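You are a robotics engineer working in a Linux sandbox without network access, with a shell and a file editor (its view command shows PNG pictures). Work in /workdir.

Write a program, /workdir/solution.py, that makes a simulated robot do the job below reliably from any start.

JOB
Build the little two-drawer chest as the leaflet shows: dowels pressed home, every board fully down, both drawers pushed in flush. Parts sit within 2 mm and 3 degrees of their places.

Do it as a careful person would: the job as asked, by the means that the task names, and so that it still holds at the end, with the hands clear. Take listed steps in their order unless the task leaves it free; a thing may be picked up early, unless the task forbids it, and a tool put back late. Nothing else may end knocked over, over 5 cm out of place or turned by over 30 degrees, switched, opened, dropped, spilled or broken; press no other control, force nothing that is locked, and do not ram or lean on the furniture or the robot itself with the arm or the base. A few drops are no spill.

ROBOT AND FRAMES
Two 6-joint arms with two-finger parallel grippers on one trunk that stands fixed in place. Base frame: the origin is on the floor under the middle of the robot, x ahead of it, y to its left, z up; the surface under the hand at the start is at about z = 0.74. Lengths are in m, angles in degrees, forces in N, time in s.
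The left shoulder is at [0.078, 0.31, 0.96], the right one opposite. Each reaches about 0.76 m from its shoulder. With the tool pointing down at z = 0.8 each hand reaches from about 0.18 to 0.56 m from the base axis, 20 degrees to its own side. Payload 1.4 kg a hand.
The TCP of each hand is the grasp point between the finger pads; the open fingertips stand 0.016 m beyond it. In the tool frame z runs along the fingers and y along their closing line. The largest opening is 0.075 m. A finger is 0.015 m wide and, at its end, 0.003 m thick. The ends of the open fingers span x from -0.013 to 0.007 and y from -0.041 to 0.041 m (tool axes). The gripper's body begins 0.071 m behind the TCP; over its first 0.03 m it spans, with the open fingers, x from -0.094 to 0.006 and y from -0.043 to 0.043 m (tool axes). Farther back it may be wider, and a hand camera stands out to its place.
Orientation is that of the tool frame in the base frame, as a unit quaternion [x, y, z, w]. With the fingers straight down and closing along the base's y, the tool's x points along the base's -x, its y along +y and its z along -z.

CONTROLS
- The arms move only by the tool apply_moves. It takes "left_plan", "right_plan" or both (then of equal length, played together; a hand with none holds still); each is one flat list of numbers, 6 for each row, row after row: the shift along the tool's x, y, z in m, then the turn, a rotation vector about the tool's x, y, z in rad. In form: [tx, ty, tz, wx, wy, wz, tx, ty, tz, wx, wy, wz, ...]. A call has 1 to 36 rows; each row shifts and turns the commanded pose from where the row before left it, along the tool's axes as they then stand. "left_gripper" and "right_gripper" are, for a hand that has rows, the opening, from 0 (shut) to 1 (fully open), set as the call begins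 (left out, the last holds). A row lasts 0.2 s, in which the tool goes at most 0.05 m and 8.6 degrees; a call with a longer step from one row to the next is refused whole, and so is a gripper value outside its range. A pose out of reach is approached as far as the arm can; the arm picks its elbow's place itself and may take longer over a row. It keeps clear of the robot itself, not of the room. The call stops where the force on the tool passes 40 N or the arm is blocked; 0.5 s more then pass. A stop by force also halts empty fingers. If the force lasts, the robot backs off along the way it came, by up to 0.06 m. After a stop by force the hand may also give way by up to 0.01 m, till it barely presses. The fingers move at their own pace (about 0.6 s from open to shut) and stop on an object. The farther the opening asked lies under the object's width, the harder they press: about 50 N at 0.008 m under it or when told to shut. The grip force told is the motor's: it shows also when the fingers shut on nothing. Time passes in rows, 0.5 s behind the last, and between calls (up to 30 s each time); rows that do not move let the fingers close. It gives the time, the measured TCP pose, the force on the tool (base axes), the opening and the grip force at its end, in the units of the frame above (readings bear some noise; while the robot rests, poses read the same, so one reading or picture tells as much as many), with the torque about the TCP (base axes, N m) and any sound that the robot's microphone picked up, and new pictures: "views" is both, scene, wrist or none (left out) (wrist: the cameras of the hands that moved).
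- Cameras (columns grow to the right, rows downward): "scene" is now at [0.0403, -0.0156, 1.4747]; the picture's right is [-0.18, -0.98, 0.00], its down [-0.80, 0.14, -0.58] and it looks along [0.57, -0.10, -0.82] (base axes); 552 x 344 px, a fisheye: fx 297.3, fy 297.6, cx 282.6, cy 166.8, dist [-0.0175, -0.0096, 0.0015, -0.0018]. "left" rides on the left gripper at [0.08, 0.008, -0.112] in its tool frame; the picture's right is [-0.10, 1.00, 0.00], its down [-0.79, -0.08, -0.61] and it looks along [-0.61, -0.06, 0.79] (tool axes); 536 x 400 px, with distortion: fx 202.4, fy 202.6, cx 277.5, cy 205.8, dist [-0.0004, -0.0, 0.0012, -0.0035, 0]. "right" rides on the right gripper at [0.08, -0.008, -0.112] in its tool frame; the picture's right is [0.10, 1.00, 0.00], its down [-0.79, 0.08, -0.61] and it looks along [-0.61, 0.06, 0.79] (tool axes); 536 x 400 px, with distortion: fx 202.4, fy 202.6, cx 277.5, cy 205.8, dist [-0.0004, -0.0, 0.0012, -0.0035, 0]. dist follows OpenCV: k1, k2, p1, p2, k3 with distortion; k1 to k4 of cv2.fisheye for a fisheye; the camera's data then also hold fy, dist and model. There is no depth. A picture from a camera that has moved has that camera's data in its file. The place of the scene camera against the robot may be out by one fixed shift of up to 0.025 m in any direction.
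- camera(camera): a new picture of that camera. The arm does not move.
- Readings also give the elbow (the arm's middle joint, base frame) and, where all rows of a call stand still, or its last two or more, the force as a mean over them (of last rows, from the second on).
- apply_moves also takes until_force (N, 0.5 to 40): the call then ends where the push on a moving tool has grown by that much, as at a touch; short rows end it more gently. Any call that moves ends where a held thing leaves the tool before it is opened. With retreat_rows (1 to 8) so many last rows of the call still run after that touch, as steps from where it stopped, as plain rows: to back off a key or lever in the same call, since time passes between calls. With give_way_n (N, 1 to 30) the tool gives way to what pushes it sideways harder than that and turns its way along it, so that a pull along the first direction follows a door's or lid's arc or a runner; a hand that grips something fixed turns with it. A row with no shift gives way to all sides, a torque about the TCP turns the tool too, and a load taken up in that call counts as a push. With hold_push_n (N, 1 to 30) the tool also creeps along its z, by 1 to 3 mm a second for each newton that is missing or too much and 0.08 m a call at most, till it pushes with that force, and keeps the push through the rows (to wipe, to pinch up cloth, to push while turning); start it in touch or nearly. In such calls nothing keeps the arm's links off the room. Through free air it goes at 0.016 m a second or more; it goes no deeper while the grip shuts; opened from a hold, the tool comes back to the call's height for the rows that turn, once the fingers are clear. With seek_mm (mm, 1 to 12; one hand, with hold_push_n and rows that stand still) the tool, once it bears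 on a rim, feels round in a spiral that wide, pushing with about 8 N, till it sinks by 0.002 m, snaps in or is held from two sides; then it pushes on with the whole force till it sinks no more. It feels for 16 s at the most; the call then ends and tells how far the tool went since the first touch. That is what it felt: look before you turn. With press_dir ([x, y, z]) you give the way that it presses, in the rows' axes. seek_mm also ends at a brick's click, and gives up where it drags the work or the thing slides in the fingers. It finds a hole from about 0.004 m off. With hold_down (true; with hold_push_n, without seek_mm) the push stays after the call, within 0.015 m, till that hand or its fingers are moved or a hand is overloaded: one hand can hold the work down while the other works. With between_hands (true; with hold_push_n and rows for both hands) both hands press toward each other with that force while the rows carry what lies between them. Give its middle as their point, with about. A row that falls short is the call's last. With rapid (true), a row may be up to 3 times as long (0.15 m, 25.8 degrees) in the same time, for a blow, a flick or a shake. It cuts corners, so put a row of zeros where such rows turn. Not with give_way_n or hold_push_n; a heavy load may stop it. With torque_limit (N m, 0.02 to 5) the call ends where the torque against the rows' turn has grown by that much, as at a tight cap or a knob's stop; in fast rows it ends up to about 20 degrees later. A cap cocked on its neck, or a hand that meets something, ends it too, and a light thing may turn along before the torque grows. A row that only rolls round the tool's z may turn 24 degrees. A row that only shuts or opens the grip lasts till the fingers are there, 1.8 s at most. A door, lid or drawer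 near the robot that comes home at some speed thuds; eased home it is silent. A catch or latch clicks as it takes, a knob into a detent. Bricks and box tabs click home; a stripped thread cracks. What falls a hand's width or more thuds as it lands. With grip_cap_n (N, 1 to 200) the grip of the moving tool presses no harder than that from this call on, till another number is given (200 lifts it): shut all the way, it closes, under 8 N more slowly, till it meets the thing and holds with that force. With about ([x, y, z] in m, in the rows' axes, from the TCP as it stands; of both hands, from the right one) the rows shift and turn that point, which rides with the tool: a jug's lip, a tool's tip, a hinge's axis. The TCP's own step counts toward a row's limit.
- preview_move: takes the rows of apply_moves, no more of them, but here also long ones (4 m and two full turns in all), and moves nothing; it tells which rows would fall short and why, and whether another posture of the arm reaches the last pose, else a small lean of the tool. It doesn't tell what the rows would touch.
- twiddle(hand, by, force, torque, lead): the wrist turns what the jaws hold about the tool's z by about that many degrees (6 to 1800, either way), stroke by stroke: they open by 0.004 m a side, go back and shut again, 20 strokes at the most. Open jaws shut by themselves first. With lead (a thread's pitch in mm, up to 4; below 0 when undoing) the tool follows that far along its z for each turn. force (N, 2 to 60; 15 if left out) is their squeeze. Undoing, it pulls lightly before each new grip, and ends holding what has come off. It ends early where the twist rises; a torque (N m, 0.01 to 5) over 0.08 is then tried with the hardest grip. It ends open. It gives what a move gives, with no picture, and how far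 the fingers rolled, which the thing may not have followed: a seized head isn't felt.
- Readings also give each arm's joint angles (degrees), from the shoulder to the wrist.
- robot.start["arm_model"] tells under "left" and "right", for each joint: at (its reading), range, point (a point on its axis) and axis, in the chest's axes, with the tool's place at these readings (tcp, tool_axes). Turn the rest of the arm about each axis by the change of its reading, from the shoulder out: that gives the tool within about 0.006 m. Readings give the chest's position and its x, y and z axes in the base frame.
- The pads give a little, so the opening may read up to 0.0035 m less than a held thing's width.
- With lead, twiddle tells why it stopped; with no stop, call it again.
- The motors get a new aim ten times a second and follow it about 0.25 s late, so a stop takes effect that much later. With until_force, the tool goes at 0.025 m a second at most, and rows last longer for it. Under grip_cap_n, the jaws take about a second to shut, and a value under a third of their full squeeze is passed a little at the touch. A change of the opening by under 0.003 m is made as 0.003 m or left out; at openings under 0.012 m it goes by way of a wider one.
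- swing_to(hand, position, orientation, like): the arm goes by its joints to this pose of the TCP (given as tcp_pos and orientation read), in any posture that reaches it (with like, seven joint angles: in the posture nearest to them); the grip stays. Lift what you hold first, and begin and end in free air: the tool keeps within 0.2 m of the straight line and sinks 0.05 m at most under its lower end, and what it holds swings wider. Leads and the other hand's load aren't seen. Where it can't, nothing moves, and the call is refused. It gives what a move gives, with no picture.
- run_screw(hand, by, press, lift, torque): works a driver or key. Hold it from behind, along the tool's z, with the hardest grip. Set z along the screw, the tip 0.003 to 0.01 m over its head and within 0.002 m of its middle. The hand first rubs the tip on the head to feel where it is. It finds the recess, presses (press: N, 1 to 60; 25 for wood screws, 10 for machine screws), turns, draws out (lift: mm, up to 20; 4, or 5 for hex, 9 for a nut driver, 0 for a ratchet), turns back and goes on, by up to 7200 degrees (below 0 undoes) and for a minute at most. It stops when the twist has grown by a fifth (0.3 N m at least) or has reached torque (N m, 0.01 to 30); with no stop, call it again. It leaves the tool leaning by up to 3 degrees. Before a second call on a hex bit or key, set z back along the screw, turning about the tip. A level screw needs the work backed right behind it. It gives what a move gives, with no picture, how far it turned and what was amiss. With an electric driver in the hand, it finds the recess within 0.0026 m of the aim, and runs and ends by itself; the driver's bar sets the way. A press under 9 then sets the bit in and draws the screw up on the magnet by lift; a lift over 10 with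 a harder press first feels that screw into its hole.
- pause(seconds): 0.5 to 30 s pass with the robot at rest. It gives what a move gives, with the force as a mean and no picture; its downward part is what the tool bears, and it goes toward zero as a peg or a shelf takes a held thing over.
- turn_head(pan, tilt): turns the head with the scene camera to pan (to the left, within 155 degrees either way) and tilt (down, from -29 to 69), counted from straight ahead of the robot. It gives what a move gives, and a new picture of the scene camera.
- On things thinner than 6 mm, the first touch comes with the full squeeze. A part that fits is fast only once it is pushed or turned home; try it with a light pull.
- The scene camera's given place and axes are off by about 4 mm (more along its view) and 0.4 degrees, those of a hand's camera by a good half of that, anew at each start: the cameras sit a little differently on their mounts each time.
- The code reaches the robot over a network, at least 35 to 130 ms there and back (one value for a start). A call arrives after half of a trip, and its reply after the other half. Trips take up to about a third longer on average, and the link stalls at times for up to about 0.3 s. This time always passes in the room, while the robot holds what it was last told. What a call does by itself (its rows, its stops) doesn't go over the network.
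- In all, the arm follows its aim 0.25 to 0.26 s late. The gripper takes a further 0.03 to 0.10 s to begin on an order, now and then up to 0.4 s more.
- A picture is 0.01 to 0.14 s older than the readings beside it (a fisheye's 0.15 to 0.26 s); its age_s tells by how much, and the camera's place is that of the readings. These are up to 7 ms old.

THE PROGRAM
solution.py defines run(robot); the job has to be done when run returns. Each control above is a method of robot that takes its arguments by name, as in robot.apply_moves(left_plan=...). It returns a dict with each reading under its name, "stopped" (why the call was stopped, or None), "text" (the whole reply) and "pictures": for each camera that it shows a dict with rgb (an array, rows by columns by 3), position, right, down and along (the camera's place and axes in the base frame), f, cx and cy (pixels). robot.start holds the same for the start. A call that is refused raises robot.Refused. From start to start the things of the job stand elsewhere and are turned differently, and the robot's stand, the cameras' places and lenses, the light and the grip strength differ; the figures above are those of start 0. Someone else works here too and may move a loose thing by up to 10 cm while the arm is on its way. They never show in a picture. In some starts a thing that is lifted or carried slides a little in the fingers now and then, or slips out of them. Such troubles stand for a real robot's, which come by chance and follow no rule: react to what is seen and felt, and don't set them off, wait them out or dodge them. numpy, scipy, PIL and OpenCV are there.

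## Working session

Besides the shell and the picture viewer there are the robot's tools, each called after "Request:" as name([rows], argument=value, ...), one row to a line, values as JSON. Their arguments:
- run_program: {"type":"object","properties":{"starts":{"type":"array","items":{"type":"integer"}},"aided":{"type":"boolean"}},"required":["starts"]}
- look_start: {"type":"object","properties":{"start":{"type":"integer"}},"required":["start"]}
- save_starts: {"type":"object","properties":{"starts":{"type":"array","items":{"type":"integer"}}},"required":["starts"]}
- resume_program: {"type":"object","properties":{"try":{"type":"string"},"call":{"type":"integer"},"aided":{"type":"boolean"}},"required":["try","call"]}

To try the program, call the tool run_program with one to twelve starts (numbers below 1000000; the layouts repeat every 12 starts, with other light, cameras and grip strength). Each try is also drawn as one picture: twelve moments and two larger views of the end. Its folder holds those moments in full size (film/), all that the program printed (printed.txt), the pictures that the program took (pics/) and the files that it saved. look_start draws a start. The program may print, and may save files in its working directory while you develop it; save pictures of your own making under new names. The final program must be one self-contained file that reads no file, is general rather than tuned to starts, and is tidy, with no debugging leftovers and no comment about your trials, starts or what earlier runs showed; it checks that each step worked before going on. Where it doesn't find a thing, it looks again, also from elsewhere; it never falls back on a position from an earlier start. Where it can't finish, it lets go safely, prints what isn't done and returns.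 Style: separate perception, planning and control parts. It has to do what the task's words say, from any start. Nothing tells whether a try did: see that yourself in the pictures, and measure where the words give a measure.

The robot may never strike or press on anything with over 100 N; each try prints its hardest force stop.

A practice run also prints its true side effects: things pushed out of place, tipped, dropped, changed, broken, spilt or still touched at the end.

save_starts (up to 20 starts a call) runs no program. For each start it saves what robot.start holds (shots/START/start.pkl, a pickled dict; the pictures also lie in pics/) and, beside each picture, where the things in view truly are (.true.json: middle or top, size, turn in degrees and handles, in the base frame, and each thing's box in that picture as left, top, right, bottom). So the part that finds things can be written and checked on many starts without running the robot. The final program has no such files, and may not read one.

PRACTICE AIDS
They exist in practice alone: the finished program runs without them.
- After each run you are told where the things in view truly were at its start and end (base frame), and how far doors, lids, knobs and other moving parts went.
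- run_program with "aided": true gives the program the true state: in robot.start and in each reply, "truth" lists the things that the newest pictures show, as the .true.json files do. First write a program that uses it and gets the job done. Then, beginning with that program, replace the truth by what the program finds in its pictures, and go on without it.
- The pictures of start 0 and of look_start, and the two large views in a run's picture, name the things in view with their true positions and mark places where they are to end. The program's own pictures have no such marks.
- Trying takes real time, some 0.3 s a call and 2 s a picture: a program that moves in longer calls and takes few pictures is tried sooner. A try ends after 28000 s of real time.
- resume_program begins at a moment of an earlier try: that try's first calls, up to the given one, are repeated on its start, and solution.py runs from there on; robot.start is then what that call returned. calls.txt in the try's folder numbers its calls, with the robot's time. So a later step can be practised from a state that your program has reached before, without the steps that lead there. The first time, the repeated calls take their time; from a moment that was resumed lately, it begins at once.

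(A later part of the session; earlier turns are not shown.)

```bash
cd /workdir; cat src/g_grips.py src/j_survey.py
```

```text
# ======================================================================================
# Planning: ways to hold the parts
# ======================================================================================

TIP_CORNERS = np.array([[FINGER_FRONT, 0, 16], [FINGER[0, 1], 0, 16]]) * MM
TIP_MIDDLE = TIP_CORNERS.mean(axis=0)
FLIP = pose(R=rot_x(np.pi))
DOWEL_END = np.array([0, 0, 0.015])
PAD_DEPTH = 0.0033
NUDGE = 0.025
FINGER_TAPER = 11.3 * DEG
# For each tilt of the hand, the middle and the half length of the pad's stretch that meets a lying dowel.
PAD_CHORD = np.array([(-28, -8, 8), (-15, -2.9, 8.6), (0, -1.7, 7.6), (15, 0.4, 6.3), (30, 3.8, 3.8), (45, 6, 3.3)])


class Grips:
    """Tool poses in some part's frame, with their merits, the hand's opening and the width to be held."""

    def __init__(self, opening, options, width=0.0):
        self.opening, self.options, self.width = opening, options, width
        self.tools = np.reshape([tool for tool, _ in options], (-1, 4, 4))
        self.merits = np.array([merit for _, merit in options])

    def __add__(self, more):
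        return Grips(self.opening, self.options + more.options, self.width)

    def only(self, wanted):
        return Grips(self.opening, list(itertools.compress(self.options, wanted)), self.width)


def tips_at(point, R, x, opening=0.0):
    """The tool pose with this x of the fingertips over a point and their lowest corner level with it."""
    over = R @ [x, 0, TIP]
    lowest = (TIP_CORNERS @ R[2]).min() - abs(R[2, 1]) * (opening / 2 + FINGER[0, 2] * MM)
    return pose(point - np.r_[over[:2], lowest], R)


def axial_grip(lean, overlap):
    """Pose in the tool frame of a dowel that is held by so much of its length, with its z pointing out."""
    R = rot_y(lean)
    pad = TIP_MIDDLE - [0.002, 0, 0.007]
    return pose(pad + R[:, 2] * (((TIP_CORNERS - pad) @ R[:, 2]).max() + DOWEL_END[2] - overlap), R)


def spun(T, count=24):
    """A pose turned about its own z by equal steps."""
    return np.array([T @ pose(R=rot_z(a)) for a in np.linspace(0, 2 * np.pi, count, endpoint=False)])


def stands(dowel):
    return abs(dowel.pose[2, 2]) > 0.8


def standing_grips(point, overlap, leans):
    """Ways to hold a dowel by its upper end while it stands with its middle at a point; the first lean is the best."""
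    return Grips(0.02, [(tool, -abs(lean - leans[0]) / 5) for lean in leans
                        for tool in spun(pose(point) @ FLIP) @ inverse(axial_grip(lean * DEG, overlap))])


def free_end_grips(place):
    """Ways to take a lying dowel that leave one of its ends free."""
    middle, axis = place[:3, 3], place[:3, 2]
    turns = [(way, tilt, tool_axes(np.arctan2(way[1], way[0]), tilt * DEG)) for way in (axis, -axis) for tilt in (0, 8, 16)]
    return Grips(0.018, [(tips_at(middle + 0.0045 * way - [0, 0, PAD_DEPTH], R, FINGER_FRONT * MM), -abs(tilt - 5) / 20)
                         for way, tilt, R in turns])


def plumb(tool, grip, foot):
    """The tool pose near a given one at which the held dowel stands upright with its foot at a point."""
    axis = tool[:3, :3] @ grip[:3, 2]
    turn = np.cross(axis, [0, 0, -1])
    R = rot_about(turn / np.sinc(np.arccos(np.clip(-axis[2], -1, 1)) / np.pi)) @ tool[:3, :3]
    return pose(foot - R @ apply(grip, DOWEL_END), R)


def clamped(grip, lengthwise):
    """A dowel's pose in the tool frame once the shut fingers have drawn it in line, with z toward its free end."""
    axis = np.array([0.0, 1, 0]) if lengthwise else unit(grip[:3, 2] * [1, 0, 1])
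    middle = grip[:3, 3] * [1, 0, 1]
    axis = axis if axis @ (middle - TIP_MIDDLE + [0.002, 0, 0.004]) >= 0 else -axis
    across = np.array([1.0, 0, 0]) if lengthwise else np.array([axis[2], 0, -axis[0]])
    return pose(middle, np.c_[across, np.cross(axis, across), axis])


def squeeze_grip(dowel, settings):
    """Any closing of the fingers on a lying dowel: its tool poses, opening, tolerance and merit.

    The settings are the azimuth, tilt and lean of the hand, the dowel's offsets along and across
    the pads, and the spare opening.
    """
    azimuth, tilt, lean, along, across, spare = settings
    R = rot_z(azimuth) @ rot_x(lean) @ tool_axes(0, tilt)
    axis = np.abs(dowel.pose[:3, 2] @ rot_z(azimuth))
    skew = np.arctan2(axis[1], axis[0])
    opening = 0.008 * axis[0] + 0.029 * axis[1] + spare
    middle, half = (np.interp(tilt / DEG, PAD_CHORD[:, 0], PAD_CHORD[:, i]) * MM for i in (1, 2))
    point = dowel.pose[:3, 3] + rot_z(azimuth) @ [along, across, -PAD_DEPTH]
    tolerance = min(spare / 2 - abs(across) + 0.001, half - abs(along) + 0.001 + 0.008 * axis[0] ** 2)
    shallow = abs(np.sin(lean)) * (opening / 2 + 0.003 + 0.015 * axis[1])
    # A dowel that lies askew has to swing round between the pads, and shoots off if their stretch is short.
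    swing = np.interp(skew / DEG, [0, 25, 50, 70, 80, 90], [0, 0.4, 2, 2, 0.5, 0.2]) * (1 + 1.5 * ramp(tilt / DEG, 25, 42))
    merit = -swing - abs(tilt) - (shallow / 0.0014) ** 2
    return [tips_at(point, R, middle, opening)], opening, tolerance, merit - abs(along) / 0.012


def nudge_stroke(dowel, azimuth, tilt, roll, aside):
    """The poses between which the straight edge of the shut fingers pushes a lying dowel."""
    R = tool_axes(azimuth, tilt, roll)
    way = unit(R[:, 0] * [1, 1, 0])
    start = dowel.pose[:3, 3] - way * (0.01 + 0.012 * abs(dowel.pose[:3, 2] @ way)) + aside * np.cross(UP, way)
    behind = 0.005 * np.sin(tilt) * R[:, 2] * [1, 1, 0]
    tool = tips_at(start + behind - [0, 0, 0.003], R, FINGER_FRONT * MM)
    return np.array([tool, shifted(tool, (NUDGE + 0.006) * way)])


def rake_stroke(dowel, azimuth, tilt, side):
    """The poses between which the shut fingers, laid flat over a lying dowel, drag it back.

    A dowel that lies across the stroke rolls toward the tips, so the stroke ends before it gets there.
    """
    R, outward = tool_axes(azimuth, tilt, side * 90 * DEG), rot_z(azimuth)[:, 0]
    skew = np.arccos(abs(dowel.pose[:3, 2] @ outward))
    crest = dowel.pose[:3, 3] + 0.0036 * UP + outward * (0.0016 + np.cos(skew) * min(0.013, 0.007 / np.sin(skew + 1e-6)))
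    overhang = 0.0058 / np.cos(tilt + FINGER_TAPER)
    flat = [-0.002, -np.sign(R[2, 1]) * (FINGER[0, 2] * MM + FINGER_TAPER * overhang), TIP - overhang]
    tool = pose(crest - R @ flat, R)
    return np.array([tool, shifted(tool, -outward * (1.9 * (overhang - 0.004) + 0.014 * np.cos(skew) ** 4))])


def wall_grips(start, end, depth, width, tilts=(-24, -12, 0, 12, 20, 28, 36), leans=(0,), spacing=12.5):
    """Ways to take a wall from above, between two points of its upper edge, the middle being best; all lengths in millimetres."""
    length = np.linalg.norm(np.subtract(end, start))
    start, end = np.array(start) * MM, np.array(end) * MM
    options = []
    for way, tilt, lean in itertools.product((end - start, start - end), tilts, leans):
        R = rot_z(np.arctan2(way[1], way[0])) @ rot_x(lean * DEG) @ tool_axes(0, tilt * DEG)
        for share in np.linspace(0, 1, 2 * int(length / spacing / 2) + 1):
            point = start + share * (end - start) - [0, 0, depth * MM]
            options.append((pose(point - R @ TIP_MIDDLE, R), -abs(tilt - 8) / 20 - abs(lean) / 2 - abs(share - 0.5) * length / 40))
    return Grips((width + 11) * MM, options, width * MM)


def touches(point, way, tilts=(0, 10, 20, 30)):
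    """Ways to put the tips of the shut fingers to a point, for pushing along a direction."""
    turns = [tool_axes(azimuth * DEG, tilt * DEG, roll * DEG)
             for azimuth in range(-90, 91, 15) for tilt in tilts for roll in (-90, -45, 0, 45, 90)]
    return Grips(0.0, [(pose(point - R @ TIP_MIDDLE - way * np.abs(R[:, 0] @ way) * 0.006, R), 8 * (R[:, 2] @ way - 1)) for R in turns])


def front_touches(point):
    """Ways to lay the broad end of the shut fingers across a point of the chest's front."""
    turns = [(tool_axes(0, tilt * DEG, roll * DEG), tilt) for tilt in (22, 28, 34, 40, 46) for roll in (-90, 90)]
    edges = [TIP_MIDDLE + [0, np.sign(R[0, 1]) * FINGER[0, 2] * MM, 0] for R, _ in turns]
    return Grips(0.0, [(pose(point - R @ edge, R), -abs(tilt - 30) / 20) for (R, tilt), edge in zip(turns, edges)])


UPRIGHT_GRIPS = wall_grips((-31, 0, 75), (19, 0, 75), 20, 15)
BACK_GRIPS = wall_grips((-100, 0, 73), (100, 0, 73), 18, 3, tilts=(-12, 0, 12, 20, 28, 34, 40))
TOP_GRIPS = wall_grips((61.5, -60, 40), (61.5, 60, 40), 20, 12)
FRONT_GRIPS = wall_grips((4, -25, 73), (4, 25, 73), 18, 8)
DRAWER_GRIPS = (FRONT_GRIPS + wall_grips((116.2, -25, 63), (116.2, 25, 63), 18, 5)
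                + wall_grips((35, -52.6, 63), (85, -52.6, 63), 18, 5) + wall_grips((35, 52.6, 63), (85, 52.6, 63), 18, 5))
KNOB_GRIPS = wall_grips((-18, 0, 47), (-17, 0, 47), 11, 17, tilts=(28, 36, 44, 52))
# What each hand can take hold of to slide the work board: the dowel holder, and the pairs of clips.
HANDLES = {'right': [wall_grips((-105, HOLDER_Y, 11.3), (105, HOLDER_Y, 11.3), 8, 30, tilts=(0, 10, 20, 30), leans=(0, -7, 7))],
           'left': [wall_grips((side * x - 5, y, 16), (side * x + 5, y, 16), 7, 2 * half + 12, tilts=(0, 6, 12, 16, 20, 24), spacing=5)
                    for y, x, half in RACKS for side in (-1, 1)]}


# ======================================================================================
# The job: finding the board and the loose parts
# ======================================================================================

BOARD_LEVEL = 0.749
DRAWER_AREA = (-0.185, 0.3, -0.37, 0.37)
DOWEL_AREA = (-0.2, 0.42, -0.42, 0.42)
# Tool places (x, y toward the hand's side, z) and attitudes (swing, tilt, roll) for the first pictures.
FIRST_VIEWS = [(-0.03, 0.1, 0.2, 0, 15, 0), (0, 0.06, 0.17, 0, 25, 50), (-0.02, 0.12, 0.16, 0, 20, -50),
               (-0.05, 0.08, 0.15, 30, 25, 0), (-0.03, 0.12, 0.16, -25, 25, 0)]


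class Survey:
    """Finds out where the board, the hands and the loose parts are."""

    def __init__(self, rig):
        self.rig, self.world, self.cal, self.plan = rig, rig.world, rig.cal, rig.plan

    def begin(self):
        self.rig.follow({hand: np.linspace(self.rig.arms[hand].q, parked(hand), 8)[1:] for hand in HANDS}, 0.04)
        self.overview()
        for hand in HANDS:
            self.calibrate(hand)

    def scene(self):
        """A scene picture that is fitted to the board, and the board's pose as this camera has it."""
        for pan, tilt in ((6, 55), (0, 50), (18, 58), (-10, 60)):
            picture = Picture(self.rig.call('turn_head', pan=pan, tilt=tilt)['pictures']['scene'])
            rough = find_board(picture, BOARD_LEVEL)
            if rough is not None:
                picture.pose, picture.cov = inverse(rough) @ picture.given, spread(15, 15, 15, 0.8, 0.8, 0.8)
                known = [part for part in self.world.parts() if not part.lost and not part.hand]
                picture.blockers = [self.world.room]
                refine([picture], known, [], picture.blockers)
                if picture.sound:
                    board = picture.given @ inverse(picture.pose)
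                    return picture, pose([*board[:2, 3], BOARD_LEVEL], rot_z(heading(board)))
        raise Trouble('the work board is not in sight')

    def overview(self):
        """Places the board and the drawers by the scene camera."""
        picture, board = self.scene()
        self.cal.set_board(board, 15 * MM, 1.2 * DEG)
        self.add_drawers(picture)

    def relocate(self):
        """Finds the parts that are no longer where they were: from near by, or else over the whole board."""
        self.rig.park(*HANDS)
        for part in self.world.lost():
            if part not in self.world.drawers:
                self.look_for(part)
        self.rig.park(*HANDS)
        picture = self.scene()[0]
        self.world.drawers = [drawer for drawer in self.world.drawers if drawer not in self.world.lost()]
        self.add_drawers(picture)
        for part in self.world.lost():
            if not self.recognise(picture, part, 0.5):
                raise Trouble(f'the {part.name} is nowhere to be seen')

    def look_for(self, part):
        """Looks from well above at the place that a lost part was taken from, and at the one where it was last."""
        for place in (part.taken_from, part.pose):
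            part.pose, points = place, apply(place, part.shell(0.03))
            part.doubt(4 * RESTING)
            picture = self.look_at(points, np.ones(len(points)), floor=0.14)
            if not part.lost or picture and picture.sound and self.recognise(picture, part, 0.65):
                return

    def recognise(self, picture, part, share):
        """Tries a lost part in a picture at all places to which it may have gone or leant, and tells if it was found."""
        places = [shifted(part.pose, (x, y, 0)) for x, y in itertools.product(np.arange(-0.1, 0.11, 0.025), repeat=2)]
        places += [part.pose @ pose((x, 0, 0), rot_x(lean * DEG)) for x in (0, -0.015, 0.015) for lean in (-10, 10, -22, 22)]
        place = track_down(picture, part, self.world.besides(part), places, spread(10, 10, 3, 2, 2, 8), share)
        if place is not None:
            part.pose, part.lost = place, False
            part.doubt(spread(3, 3, 3, 1, 1, 2))
        return place is not None

    def shift_board(self, board, shift, turn):
        self.world.room.pose = inverse(board) @ self.cal.board() @ self.world.room.pose
        self.cal.set_board(board, shift, turn)
        self.rig.carry()

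    def add_drawers(self, picture):
        masks = []
        for _ in range(4):
            picture.solids, picture.free = Solids(self.world.parts() + masks), None
            place = spot_drawer(picture, DRAWER_AREA) if len(self.world.drawers) < 2 else None
            if place is None:
                break
            drawer = make_drawer(place)
            drawer.doubt(spread(5, 5, 2, 1.5, 1.5, 4))
            (self.world.drawers if confirm(picture, drawer, self.world.parts()) else masks).append(drawer)
            drawer.rest(0)
            drawer.stir(2)

    def calibrate(self, hand):
        side = 1 if hand == 'left' else -1
        sound, offsets = 0, []
        for x, y, z, swing, tilt, roll in FIRST_VIEWS:
            place = np.array([x, side * y, z])
            outward = unit((place - apply(inverse(self.cal.board()), SHOULDER[hand])) * [1, 1, 0])
            R = tool_axes(np.arctan2(outward[1], outward[0]) - side * swing * DEG, tilt * DEG, roll * DEG)
            tools = np.array([pose(place - back * outward, R) for back in np.arange(0, 0.25, 0.01)])
            reachable = joint_room(self.cal.joints(hand, tools)) > 3 * DEG
            if reachable.any():
                self.rig.travel(hand, tools[reachable.argmax()], FULL_OPENING)
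                picture = self.rig.look(hand)[0][0]
                sound += picture.sound
                offsets.append(spot_fingers(picture, self.rig.arms[hand].width, self.cal.fingers[hand]))
        self.rig.park(hand)
        offsets = [offset for offset in offsets if offset is not None]
        if sound < 3 or not offsets:
            raise Trouble(f'the {hand} camera does not make out the board and the fingers')
        self.cal.fingers[hand] = self.cal.fingers[hand] @ step_pose(np.median(offsets, axis=0))

    def look_at(self, points, weights, floor=0.0):
        """Takes the picture that shows most of some weighted points, with the fingers over a floor; None if no hand can look there."""
        views = {hand: self.plan.view(hand, points, weights, floor) for hand in HANDS}
        hand = max(HANDS, key=lambda hand: views[hand][1])
        if views[hand][0] is None:
            return None
        self.rig.go(hand, views[hand][0])
        return self.rig.look(hand)[0][0]

    def watch(self, part, way):
        """Posts the free hand where its camera shows the chest and a held part on its way there."""
        hand = other(part.hand)
        tool = self.plan.vantage(hand, part, way)[0]
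        if tool is not None:
            self.rig.travel(hand, tool)
            self.rig.onlooker = hand
        self.rig.look(part.hand)

    def inspect(self, part):
        """Measures how a part stands on the chest, and tells if it was seen."""
        views = {hand: self.plan.vantage(hand, part) for hand in HANDS}
        hand = min(HANDS, key=lambda hand: views[hand][1])
        if views[hand][0] is None:
            raise Trouble(f'no hand can look at the {part.name}')
        self.rig.go(hand, views[hand][0])
        part.stir(0.5)
        return part in self.rig.look(hand)[1]

    def under_top(self):
        """What a dowel can lie on if it has rolled under the loose top, and the area there."""
        top = self.world.top
        return self.plan.things([top]), np.repeat(top.pose[:2, 3], 2) + [-0.085, 0.085, -0.155, 0.155]

    def update_dowels(self, picture, area=DOWEL_AREA):
        """Strikes out the loose dowels that a picture does not show where it should, and enters the new ones."""
        if not picture.sound:
            return
        counts = picture.counts
        for dowel in self.world.loose_dowels():
            looked, found = counts.get(dowel, (0, 0))
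            if looked >= 10 and found < 0.45 * looked:
                self.world.dowels.remove(dowel)
        picture.solids, picture.free = Solids(self.world.parts() + picture.blockers[1:]), None
        for place in spot_dowels(picture, self.plan.things(), area) + spot_dowels(picture, *self.under_top()):
            dowel = make_dowel(place)
            dowel.doubt(spread(1, 1, 3, 3, 3, 1) if stands(dowel) else spread(2, 2, 0.4, 2, 2, 8))
            if confirm(picture, dowel, self.world.parts()) and stands_out(picture, dowel):
                axis, eye = apply(dowel.pose, [[0, 0, z] for z in (-0.008, 0, 0.008)]), picture.pose[:3, 3]
                twice = self.world.dowels and np.isfinite(Solids(self.world.dowels).cast(eye, axis - eye)[0]).any()
                # Next to a drawer, wood counts as a dowel only if the drawer itself has been made out.
                walled = any(Solids([drawer]).distance(axis).min() < (0.002 if looked < 1.7 * found else 0.02)
                             for drawer, (looked, found) in counts.items() if drawer in self.world.drawers)
                fitted = Solids([self.world.chest.pegs()]).distance(axis + np.linspace(0, 0.03, 7)[:, None, None] * unit(eye - axis)).min() < 0.005
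                if not (twice or walled or fitted) and Solids(self.world.parts()).distance(axis).max() > 0.002:
                    self.world.dowels.append(dowel)

    def still_there(self, dowel):
        """Takes another look at a loose dowel, and strikes it out unless it shows."""
        points = apply(dowel.pose, dowel.shell()) + 0.002 * UP
        picture = self.look_at(points, np.ones(len(points)))
        if picture is not None and not stands_out(picture, dowel):
            self.world.dowels.remove(dowel)
        return dowel in self.world.dowels

    def find_dowels(self, wanted, near=None, views=12):
        """Looks round, first near the holder or a given point, until so many loose dowels are known."""
        layers = resting_places(self.plan.things(), DOWEL_AREA, 0.008), resting_places(*self.under_top(), 0.02)
        points = np.vstack([points[open_] for points, open_ in layers])
        middle = np.c_[np.clip(points[:, 0], -0.12, 0.3), np.full(len(points), HOLDER_Y * MM)] if near is None else near[:2]
        weights = np.exp(-np.linalg.norm(points[:, :2] - middle, axis=1) / 0.05) * np.where(points[:, 2] > 0.03, 0.1, 1)
        for _ in range(views):
            if len(self.world.loose_dowels()) >= wanted:
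                break
            some = self.plan.random.choice(len(points), 700, p=weights / weights.sum())
            picture = self.look_at(points[some], np.ones(len(some)))
            weights[some] *= 0.1 if picture is None else 0.7
            if picture is not None:
                weights *= 1.02 - np.minimum(1, 1.5 * sight(picture, points)[1])
                self.update_dowels(picture)
```

```bash
cd /workdir; cat src/h_planner.py
```

```text
# ======================================================================================
# Planning: room to move, routes, grasps, meetings of the hands, and views
# ======================================================================================

class Space:
    """Tells how far a hand, with what it carries, stays from some obstacles."""

    BOXES = make_hand('', 0, None).boxes
    HAND = np.vstack([surface(lo, hi, min(0.005 + 0.2 * (TIP - hi[2]), 0.017)) for lo, hi, _ in BOXES])
    OPENS = np.vstack([np.tile([0, np.sign(lo[1] + hi[1]) / 2, 0], (len(surface(lo, hi, min(0.005 + 0.2 * (TIP - hi[2]), 0.017))), 1))
                       for lo, hi, _ in BOXES])

    def __init__(self, obstacles, load=None):
        self.solids = Solids(obstacles)
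        self.points, self.opens = self.HAND, self.OPENS
        self.margin = 0.03 * (TIP - self.HAND[:, 2])
        if load:
            carried = apply(load.grip, load.shell())
            self.points, self.opens = np.vstack([self.points, carried]), np.vstack([self.opens, 0 * carried])
            self.margin = np.r_[self.margin, np.zeros(len(carried))]

    def cloud(self, tools, opening):
        return apply(tools, self.points + np.asarray(opening)[..., None, None] * self.opens)

    def clearance(self, tools, opening, far=0.035):
        return (self.solids.distance(self.cloud(tools, opening), far) - self.margin).min(axis=-1)

    def leeway(self, tools, opening):
        """How far off sideways a hand may be when it comes down to these poses."""
        lower = np.zeros(self.margin.shape + (3,))
        lower[:, 2] = self.margin
        return np.min([(self.solids.distance(self.cloud(raised(tools, up), opening) - lower, 0.01, 8) - self.margin / 2).min(axis=-1)
                       for up in (0, 0.025)], axis=0)


def safety(leeway):
    """A score for the room to be off: 0 if ample, less if tight, falling fast once there is none."""
    return np.interp(leeway / MM, [-100, -2, 0, 1, 2, 3, 4], [-300, -16, -8, -4.5, -2, -0.6, 0])


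def comfort(q):
    """A score for joint angles: 0 well inside their limits, less near them or at full stretch, minus infinity beyond."""
    room, stretch = joint_room(q), np.maximum(55 - q[..., 2] / DEG, 0)
    return np.where(room > 0, 3 * np.sqrt(np.clip(room / (12 * DEG), 0, 1)) - 3 - 0.03 * stretch, -np.inf)


class Choice:
    """A chosen way to hold something, or a stroke with its end; the tool's pose is in the frame of the grips it came from."""

    def __init__(self, score=-np.inf, hand=None, tool=None, opening=0.0, width=0.0, end=None):
        self.score, self.hand, self.tool, self.opening, self.width, self.end = score, hand, tool, opening, width, end

    def __bool__(self):
        return bool(self.score > -14)


def best_of(choices):
    return max(choices, key=lambda choice: choice.score, default=Choice())


def other(hand):
    return HANDS[1 - HANDS.index(hand)]


def drawer_places(spacing, turns):
    """Poses at which a drawer rests safely on the board."""
    return [pose((x, y, 0), rot_z(turn)) @ pose((-0.055, 0, 0)) for turn in turns
            for x in np.arange(-0.15, 0.151, spacing) for y in np.arange(-0.324, 0.325, spacing)]


class Planner:
    def __init__(self, world, cal, arms, lenses):
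        self.world, self.cal, self.arms, self.lenses = world, cal, arms, lenses
        self.random = np.random.default_rng(0)

    def tool(self, hand):
        return self.cal.tool(hand, self.arms[hand].q, self.arms[hand].sense)

    def hand(self, hand):
        return make_hand(hand, self.arms[hand].width, self.tool(hand))

    def trunk(self):
        return make_trunk(inverse(self.cal.board()))

    def things(self, ignore=()):
        """The room, the robot's trunk, and all that stands on the table."""
        return [part for part in [self.world.room, self.trunk(), *self.world.parts()] if not part.hand and part not in ignore]

    def space(self, hand):
        """The room that a hand has now, with its load, among the things and the other hand."""
        beside = [part for part in (self.hand(other(hand)), self.world.load(other(hand))) if part]
        return Space(self.things() + beside, self.world.load(hand))

    def near(self, hand, tool):
        """Whether the other arm is near a pose of this hand, or near its way there."""
        way = np.linspace(self.tool(hand)[:3, 3], tool[:3, 3], 6)
        return (np.linalg.norm((way - self.tool(other(hand))[:3, 3])[:, :2], axis=1).min() < 0.3
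                or self.apart(hand, np.linspace(self.arms[hand].q, self.cal.joints(hand, tool), 4)) < 0.06)

    def apart(self, hand, joints, beside=None):
        """The least room between the arms while one goes through some joint angles, and the other stays or goes through its own."""
        others = [skeleton(q, other(hand)) for q in ([self.arms[other(hand)].q] if beside is None else beside)]
        return min(elbow_room(one, another) for one in (skeleton(q, hand) for q in joints) for another in others)

    def between(self, giver, giving, takings):
        """The room between the arms with one hand at a pose and the other at each of some."""
        return self.apart(giver, [self.cal.joints(giver, giving)], self.cal.joints(other(giver), np.array(takings)))

    def hides(self, hand, tools, part, ignore=()):
        """Whether other things hide a part from a hand's camera, a little above some poses."""
        eyes, point = (raised(tools, 0.03) @ inverse(self.cal.fingers[hand]))[..., :3, 3], part.pose[:3, 3] + 0.003 * UP
        return Solids(self.things([part, *ignore])).cast(point, eyes - point)[0] < 1

    def withdrawal(self, hand):
        """A pose a few centimetres off to which a hand gets clear of everything by the freest way."""
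        tool = self.tool(hand)
        ways = unit([UP + back * -tool[:3, 2] + aside * tool[:3, 0] + 1e-3 for back in (0, 1, 4) for aside in (0, -1, 1, -3, 3)])
        tools = np.array([[shifted(tool, length * way) for way in ways] for length in (0.006, 0.018, 0.035)])
        clear = self.space(hand).clearance(tools, self.arms[hand].width, 0.02).sum(axis=0)
        return tools[-1, np.argmax(clear + 0.01 * ways[:, 2] + np.minimum(joint_room(self.cal.joints(hand, tools[-1])), 0))]

    def ease(self, hand, tools, rise=0.03):
        """The comfort of the joints at some tool poses and above them."""
        return np.minimum(comfort(self.cal.joints(hand, tools)), comfort(self.cal.joints(hand, raised(tools, rise))) + 1)

    def above(self, hand, tool, height):
        """The pose straight over another, as near to a height as the joints allow."""
        tools = np.array([raised(tool, up) for up in np.linspace(height, 0.03, 10)])
        room = joint_room(self.cal.joints(hand, tools))
        return tools[np.argmax(room >= min(DEG, room.max()))]

    def lifted(self, hand, q, height):
        """Joint angles that put the tool higher, drawn in and tilted as far as that takes."""
        tool = self.cal.tool(hand, q)
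        outward = self.cal.board()[:3, :3].T @ [np.cos(q[0]), np.sin(q[0]), 0]
        options = [pose(tool[:3, 3] + height * ([0, 0, 1] - inward * outward),
                        rot_about(tilt * DEG * np.cross(outward, [0, 0, 1])) @ tool[:3, :3])
                   for tilt in (0, 8, 16, 26, 38) for inward in (0, 0.4, 1)]
        joints = self.cal.joints(hand, np.array(options))
        return joints[np.argmax(joint_room(joints) > min(0, joint_room(q)))]

    def route(self, hand, goal, opening):
        """Joint angles along a free way to the goal, and the clearance at each."""
        start, space = self.arms[hand].q, self.space(hand)
        ends = space.clearance(self.cal.tool(hand, np.array([start, goal])), opening).min() - 0.001
        apart = min(self.apart(hand, [start, goal]) - 0.002, 0)
        ups = [[[self.lifted(hand, q, h) for h in (0.025, 0.05, 0.09, 0.13)[:n]] for n in range(5)] for q in (start, goal)]
        ways = [[start, *a, *b[::-1], goal] for a in ups[0] for b in ups[1]]
        for _ in range(30):
            a, b = (up[self.random.integers(1, 5)] for up in ups)
            via = (a[-1] + b[-1]) / 2 + self.random.normal([0, -10, -5, 0, 0, 0], [12, 12, 15, 20, 15, 20]) * DEG
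            ways.append([start, *a, np.clip(via, JOINT_LOW, JOINT_HIGH), *b[::-1], goal])
        levers = np.array([0.4, 0.4, 0.35, 0.25, 0.18, 0.12])
        lengths = [np.linalg.norm(np.diff(way, axis=0) * levers, axis=1) for way in ways]
        best, lowest = None, np.inf
        for i in np.argsort([length.sum() for length in lengths]):
            if lengths[i].sum() < lowest and np.all(np.isfinite(ways[i])):
                path = np.vstack([start] + [np.linspace(a, b, int(length / 0.015) + 2)[1:]
                                            for a, b, length in zip(ways[i], ways[i][1:], lengths[i])])
                clear = space.clearance(self.cal.tool(hand, path), opening)
                cost = lengths[i].sum() * (1 + 25 * np.mean(np.square(np.maximum(1 - clear / 0.025, 0))))
                cost += 1000 * max(min(ends, 0.004) - clear.min(), 0) + 60 * max(min(ends, 0.015) - clear.min(), 0)
                if clear.min() > min(ends, 0.001) and cost < lowest and self.apart(hand, path[::2]) > apart:
                    best, lowest = (path, clear), cost
        if best is None:
            raise Trouble(f'the {hand} hand finds no free way')
        return best

    def choose(self, hand, grips, places, ignore=()):
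        """The best of the grips for a part that is to be taken or left at each of some places."""
        tools = np.array(places)[:, None] @ grips.tools
        scores = grips.merits + self.ease(hand, tools).sum(axis=0)
        space, best = Space(self.things(ignore)), Choice()
        order = np.argsort(-scores)
        for batch in np.array_split(order, len(order) // 12 + 1):
            if len(batch) and scores[batch[0]] > max(best.score, -14):
                rated = scores[batch] + safety(space.leeway(tools[:, batch], grips.opening).min(axis=0))
                best = best_of([best, Choice(rated.max(), hand, grips.tools[batch[rated.argmax()]], grips.opening, grips.width)])
        return best

    def either(self, grips, places, ignore=()):
        return best_of([self.choose(hand, grips, places, ignore) for hand in HANDS])

    def vacant(self, part, places):
        """Those of some places where a part would stand free."""
        around, shell = Solids(self.things([part])), part.shell()
        return (place for place in places if around.distance(apply(raised(place, 0.003), shell), 0.01, 4).min() > 0.008)

    def asides(self, part, point):
        """Places, the nearest first, where a drawer or the loose top is out of the way of a point, and grips for taking it there."""
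        if part is self.world.top:
            grips, places = TOP_GRIPS, [pose((x, y, 0.025)) for x in (-0.13, -0.115, -0.1, -0.085) for y in np.arange(-0.05, 0.051, 0.01)]
        else:
            grips, places = DRAWER_GRIPS, drawer_places(0.012, heading(part.pose) + np.array([0, -20, 20, -45, 45]) * DEG)
        steps = np.array([step_between(part.pose, place) for place in places]) * [1, 1, 0, 0, 0, 0.06]
        gaps = Solids([part]).distance(apply(part.pose @ inverse(np.array(places)), point), 0.07)
        tried, lengths = [part.pose], np.linalg.norm(steps, axis=1)
        for place in self.vacant(part, [places[i] for i in np.argsort(lengths - 3 * gaps) if lengths[i] < 0.2]):
            if len(tried) <= 12 and min(np.linalg.norm((place - known)[:2, 3]) for known in tried) > 0.019:
                tried.append(place)
                choice = self.either(grips, [part.pose, place], [part])
                if choice.score > -5:
                    yield place, choice

    def landing_level(self, part):
        """The level on which a part comes to rest if it falls from where it is."""
        around, upright = Solids(self.things([part])), pose([*part.pose[:2, 3], 0], rot_z(heading(part.pose)))
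        levels = np.arange(part.pose[2, 3], TABLE * MM, -MM)
        gaps = around.distance(apply(upright, part.shell()) + levels[:, None, None] * UP, 0.01).min(axis=1)
        return levels[np.argmax(gaps < 0)] if np.any(gaps < 0) else TABLE * MM

    def handle(self, hand, moved):
        """The best hold on the work board for a hand that is to go along with it."""
        trunk, choices = Space([self.trunk()]), []
        for grips in map(copy.copy, HANDLES[hand]):
            ends = moved @ grips.tools
            grips.merits = grips.merits / 3 + self.ease(hand, ends) + safety(trunk.clearance(ends, grips.opening))
            choices.append(self.choose(hand, grips, [np.eye(4)]))
        return best_of(choices)

    def relay(self, giver, part, grips, goals):
        """Two grips, back to back, for a long wall: one to take it up, and one for the other hand to take it through its goals."""
        along, pairs = grips.tools[:, 0, 3], [(Choice(), Choice())]
        outward = grips.tools[:, 0, 0] * along > 0
        for least in (0.04, 0.06, 0.08, 0.095):
            first = self.choose(giver, grips.only(outward & (along < -least)), [part.pose], [part])
            if first:
                apart = Space([make_hand(giver, grips.opening, first.tool)]).clearance(grips.tools, grips.opening) > 0.015
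                wrists = np.linalg.norm(apply(raised(grips.tools, 0.05), HAND_LINE) - apply(first.tool, -TOOL), axis=-1)
                apart &= wrists.min(axis=1) > ARM_GAP + 0.007
                pairs.append((first, self.choose(other(giver), grips.only(outward & (along > 0) & apart), goals, [part])))
        return max(pairs, key=lambda pair: pair[0].score / 3 + pair[1].score)

    def rendezvous(self, part, choice):
        """Where a held part is best offered to the other hand, upright."""
        draws = self.random.uniform([-0.15, -0.25, 0.04, -np.pi], [0.15, 0.25, 0.16, np.pi], (4000, 4))
        places = np.array([pose(draw[:3], rot_z(draw[3])) for draw in draws])
        giving, taking = places @ inverse(part.grip), places @ choice.tool
        rooms = [joint_room(self.cal.joints(hand, tools))
                 for hand, tools in ((part.hand, giving), (choice.hand, taking), (choice.hand, raised(taking, 0.05)))]
        giver, taker = Space(self.things(), part), Space(self.things())
        free = [i for i in np.argsort(-np.min(rooms, axis=0))[:300] if min(room[i] for room in rooms) > 0
                and min(giver.clearance(giving[i], 0.01), taker.clearance(taking[i], 0.02)) > 0.02]
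        if not free:
            raise Trouble(f'the hands find no place to pass the {part.name}')
        return places[max(free, key=lambda i: round(min(self.between(part.hand, giving[i], [taking[i], raised(taking[i], 0.05)]), 0.005), 3))]

    def transfer(self, part, last_grips, goals, grips, stages):
        """The grip that takes a part through its goals or, if none does well, to a stage where it is taken anew."""
        direct = self.either(last_grips, [part.pose, *goals], [part])
        if direct.score > -2.5 or not stages:
            return direct, None

        def rough(ways, places):
            return max((ways.merits + self.ease(hand, np.array(places)[:, None] @ ways.tools).sum(axis=0)).max() for hand in HANDS)

        best = direct.score, direct, None
        for stage in sorted(self.vacant(part, stages), key=lambda stage: -rough(grips, [part.pose, stage]) - rough(last_grips, [stage, *goals]))[:6]:
            first = self.either(grips, [part.pose, stage], [part])
            score = first.score / 3 + self.either(last_grips, [stage, *goals], [part]).score - 1.5
            best = max(best, (score, first, stage), key=lambda option: option[0])
        return best[1:]

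    def search(self, hand, dowel, make, low, high, ignore=()):
        """The best of a family of grips or strokes for a dowel, by a random search that narrows round the good ones."""
        space = Space(self.things([dowel, *ignore]))
        settings, kept = self.random.uniform(low, high, (500, len(low))), []
        for width in (0.1, 0.06, 0.04, 0.02, 0):
            tools, openings, tolerances, merits = (np.array(column) for column in zip(*map(make, settings)))
            scores = merits + self.ease(hand, tools).min(axis=1) - 2 * self.hides(hand, tools[:, 0], dowel, ignore)
            hopeful = np.argsort(-scores - safety(tolerances))[:70 if kept else 160]
            hopeful = hopeful[np.isfinite(scores[hopeful])]
            if len(hopeful):
                leeways = np.minimum(space.leeway(tools[hopeful], openings[hopeful, None]).min(axis=1), tolerances[hopeful])
                kept += zip(scores[hopeful] + safety(leeways), settings[hopeful], tools[hopeful], openings[hopeful])
            kept = sorted(kept, key=lambda entry: -entry[0])[:round(4 + 80 * width)]
            if not kept:
                return Choice()
            parents = np.array([entry[1] for entry in kept])[self.random.integers(len(kept), size=100)]
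            reach = width * np.minimum(np.subtract(high, low), 2)
            settings = np.clip(parents + self.random.normal(size=parents.shape) * reach, low, high)
        score, _, tools, opening = kept[0]
        return Choice(score, hand, tools[0], opening, end=tools[-1])

    def squeeze(self, hand, dowel, ignore=()):
        """The best way for a hand to take a lying dowel at all."""
        return self.search(hand, dowel, lambda settings: squeeze_grip(dowel, settings), [-3.5, -28 * DEG, -10 * DEG, -0.008, -0.003, 0.004],
                           [3.5, 50 * DEG, 10 * DEG, 0.008, 0.003, 0.011], ignore)

    def nudge(self, hand, dowel):
        """The best stroke to rake a lying dowel nearer, if it is far off, or else to push it clear of other things."""
        middle, beside = dowel.pose[:3, 3], Solids(self.things([dowel])[1:])
        outward = {arm: (middle - apply(inverse(self.cal.board()), SHOULDER[arm]))[:2] for arm in HANDS}

        def rake(settings):
            swing, tilt, side = settings
            tools = rake_stroke(dowel, np.arctan2(*outward[hand][::-1]) + swing, tilt, np.copysign(1, side))
            return tools, 0.0, 0.004, -abs(swing) / (15 * DEG) - abs(tilt / DEG - 54) / 6

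        def push(settings):
            azimuth, tilt, side, aside = settings
            tools = nudge_stroke(dowel, azimuth, tilt, np.sign(side) * 75 * DEG + side * 25 * DEG, aside)
            # Room that is gained only after more such strokes counts for less.
            strokes = np.arange(0, 7.1, 0.5)
            rooms = beside.distance(middle + 0.004 * UP + np.outer(NUDGE * strokes, unit((tools[1] - tools[0])[:3, 3])), 0.03, 20)
            gains = (rooms - rooms[0]) / NUDGE
            open_ = np.minimum.accumulate(gains) > -0.08
            gain = np.max(gains * np.interp(strokes, [0, 1, 1.5, 7], [0, 1, 0.5, 0.25]), where=open_, initial=0) if open_[2] else -1
            merit = np.interp(gain, [-1, 0.1, 0.3, 1], [-30, -12, -6, 0]) - 8 * abs(tools[0, 2, 0]) - abs(aside) / 0.003
            return tools, 0.0, 0.004, merit

        if min(map(np.linalg.norm, outward.values())) > 0.64:
            return self.search(hand, dowel, rake, [-25 * DEG, 40 * DEG, -1], [25 * DEG, 59 * DEG, 1])
        return self.search(hand, dowel, push, [-3.5, 0, -1, -0.0025], [3.5, 54 * DEG, 1, 0.0025])

    def laying(self, dowel, picker):
        """The tool pose for letting go of a held dowel on the loose top, and its place there, where a hand can take it by one end."""
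        spots = apply(self.world.top.pose, [(x, y, 0.015) for x in (-0.03, -0.01, 0.01) for y in np.arange(-0.09, 0.1, 0.03)])
        ends = np.vstack([apply(dowel.grip, dowel.rounds[0][0]), TIP_CORNERS])
        turns = [tool_axes(azimuth * DEG, tilt * DEG) for azimuth in range(0, 360, 15) for tilt in range(-24, 57, 8)]
        tools = np.array([pose(spot - np.r_[R[:2] @ dowel.grip[:3, 3], (ends @ R[2]).min()], R)
                          for R in turns for spot in spots if spot[0] > RAILS[0] * MM])
        held = tools @ dowel.grip
        scores = self.ease(dowel.hand, tools) - 8 * np.abs(held[:, 2, 2]) + tools[:, 2, 2] ** 2 - 1
        space, best = Space(self.things()), (-14, None, None)
        for i in np.argsort(-scores)[:400]:
            if scores[i] > best[0]:
                place = pose([*held[i, :2, 3], spots[0, 2] + 0.004], rot_z(np.arctan2(held[i, 1, 2], held[i, 0, 2])) @ rot_y(np.pi / 2))
                picks = free_end_grips(place).tools
                # The dowel may come to rest a little off its place.
                score = scores[i] + np.max(self.ease(picker, picks) + safety(space.leeway(picks, 0.018) - 0.005))
                score += safety(space.leeway(raised(tools[i], 0.005), self.arms[dowel.hand].width + 0.01) - 0.003)
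                best = max(best, (score, tools[i], place), key=lambda option: option[0])
        if best[1] is None:
            raise Trouble('there is no room to lay the dowel down')
        return best[1:]

    def meeting(self, dowel, leans, overlap):
        """Poses of giver and taker for passing a held dowel, and the taker's lean; the overlap shrinks if it must."""
        giver, taker = dowel.hand, other(dowel.hand)
        hands, space = Space([make_hand(giver, 0.016, np.eye(4))]), Space(self.things())
        for overlap in np.arange(overlap, 0.008, -0.001):
            offsets = np.vstack([spun(dowel.grip @ FLIP) @ inverse(axial_grip(lean, overlap)) for lean in leans])
            gaps = (hands.solids.distance(hands.cloud(offsets, 0.018)) - 5 * hands.margin).min(axis=1)
            if np.sum(gaps > 0.0015) >= 4:
                break
        side = 1 if giver == 'left' else -1
        low, high = np.array([[0.32, -0.15, 0.86, -110, -10, -110], [0.5, 0.15, 1.06, 10, 100, 110]])
        draws = self.random.uniform(low, high, (3000, 6))
        for width in (0.08, 0.03, 0):
            tools = inverse(self.cal.board()) @ np.array([
                pose(d[:3], tool_axes(side * d[3] * DEG, d[4] * DEG, d[5] * DEG)) for d in draws])[:, None]
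            takers = tools @ offsets
            scores = np.where(gaps > 0, 400 * np.minimum(gaps, 0.003), -np.inf) - 8 * tools[..., 2, 3]
            scores += comfort(self.cal.joints(taker, shifted(takers, 0.05 * (tools @ dowel.grip)[..., :3, 2])))
            for hand, T in ((giver, tools), (taker, takers)):
                q, camera = self.cal.joints(hand, T), T @ inverse(self.cal.fingers[hand])
                scores += comfort(q) - np.nan_to_num(np.abs(q[..., 4]) + 0.3 * np.abs(q[..., 5]))
                scores += np.minimum(-camera[..., 2, 2], 0.4)
                scores += 60 * np.minimum(np.minimum(camera[..., 2, 3], apply(T, -TOOL)[..., 2] - 0.03) - 0.13, 0)
            parents = draws[np.argsort(-scores.max(axis=1))[:30]]
            draws = np.clip(np.repeat(parents, 25, axis=0) + self.random.normal(size=(750, 6)) * width * (high - low), low, high)
        for flat in np.argsort(-scores, axis=None)[:2000:5]:
            i, j = np.unravel_index(flat, scores.shape)
            if (np.isfinite(scores[i, j]) and self.between(giver, tools[i, 0], [takers[i, j]]) > 0.005
                    and space.clearance(np.array([tools[i, 0], takers[i, j]]), 0.02, 0.06).min() > 0.025):
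                return tools[i, 0], takers[i, j], leans[j * len(leans) // len(offsets)]
        return None

    def viewpoints(self, hand, points, weights, obstacles):
        """Free tool poses whose camera frames some weighted points, and the points' worth from there; the best come first."""
        count, base = 700, self.cal.board()
        aims = points[self.random.choice(len(points), count, p=weights / weights.sum())]
        draws = self.random.uniform([-70, -10, -100, 0.12], [70, 55, 100, 0.27], (count, 4))
        seat = inverse(self.cal.fingers[hand])
        tools = []
        for aim, (swing, tilt, roll, distance) in zip(aims, draws):
            outward = aim - apply(inverse(base), SHOULDER[hand])
            R = tool_axes(np.arctan2(outward[1], outward[0]) + swing * DEG, tilt * DEG, roll * DEG)
            ray = unit([*self.random.uniform([-0.8, -0.6], [0.8, 0.6]), 1])
            tools.append(pose(aim - R @ apply(seat, distance * ray), R))
        tools = np.array(tools)
        joints = self.cal.joints(hand, tools)
        tools, joints = (values[joint_room(joints) > 3 * DEG] for values in (tools, joints))
        local = apply(inverse(tools @ seat), points)
        framed = np.all(np.abs(local[..., :2]) < [1.15, 0.85] * local[..., 2:], axis=-1)
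        worth = framed * weights * np.minimum(1, 0.18 / np.maximum(np.linalg.norm(local, axis=-1), 0.01)) ** 2
        worth *= np.exp(-0.15 * np.linalg.norm(joints - self.arms[hand].q, axis=1))[:, None]
        space = Space(obstacles, self.world.load(hand))
        for i in np.argsort(-worth.sum(axis=1)):
            if space.clearance(tools[i], self.arms[hand].width) > 0.02:
                yield tools[i], worth[i]

    def view(self, hand, points, weights, floor):
        """The tool pose over a floor whose camera shows most of some weighted points, and how much that is."""
        best = None, 0
        options = (option for option in self.viewpoints(hand, points, weights, self.things()) if option[0][2, 3] > floor)
        for tool, worth in itertools.islice(options, 40):
            if worth.sum() <= best[1]:
                break
            eye = (tool @ inverse(self.cal.fingers[hand]))[:3, 3]
            solids = Solids(self.things()[1:] + [make_hand(hand, self.arms[hand].width, tool)])
            gain = worth[solids.cast(eye, points - eye)[0] > 0.98].sum()
            if gain > best[1]:
                best = tool, gain
        return best

    def vantage(self, hand, part, way=()):
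        """The tool pose whose camera best tells how a part stands to the chest, and the doubt that is left.

        It keeps clear of the hand that holds the part, on their way through some places.
        """
        tools = [place @ inverse(part.grip) for place in (part.pose, *way)] if part.hand else []
        tools += [raised(tool, 0.045) for tool in tools[-1:]]
        busy = [make_hand(part.hand, 0.03, tool) for tool in tools]
        joints = [q for q in (self.cal.joints(part.hand, tool) for tool in tools) if np.all(np.isfinite(q))]
        own, chest = (apply(thing.pose, thing.shell(0.04)) for thing in (part, self.world.chest))
        points = np.vstack([own, chest[np.argsort(Solids([part]).distance(chest, 0.2))[:len(own)]]])
        lens, best = copy.copy(self.lenses[hand]), (None, np.inf)
        options = self.viewpoints(hand, points, np.ones(len(points)), self.things() + busy + list(map(part.at, (part.pose, *way))))
        options = (tool for tool, _ in options if not joints or self.apart(hand, [self.cal.joints(hand, tool)], joints) > 0.03)
        for tool in itertools.islice(options, 50):
            lens.pose = tool @ inverse(self.cal.fingers[hand])
            blockers = self.things([part, self.world.chest]) + busy[:1] + [make_hand(hand, self.arms[hand].width, tool)]
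            best = min(best, (tool, foresee(lens, part, self.world.chest, blockers)), key=lambda option: option[1])
        return best
```

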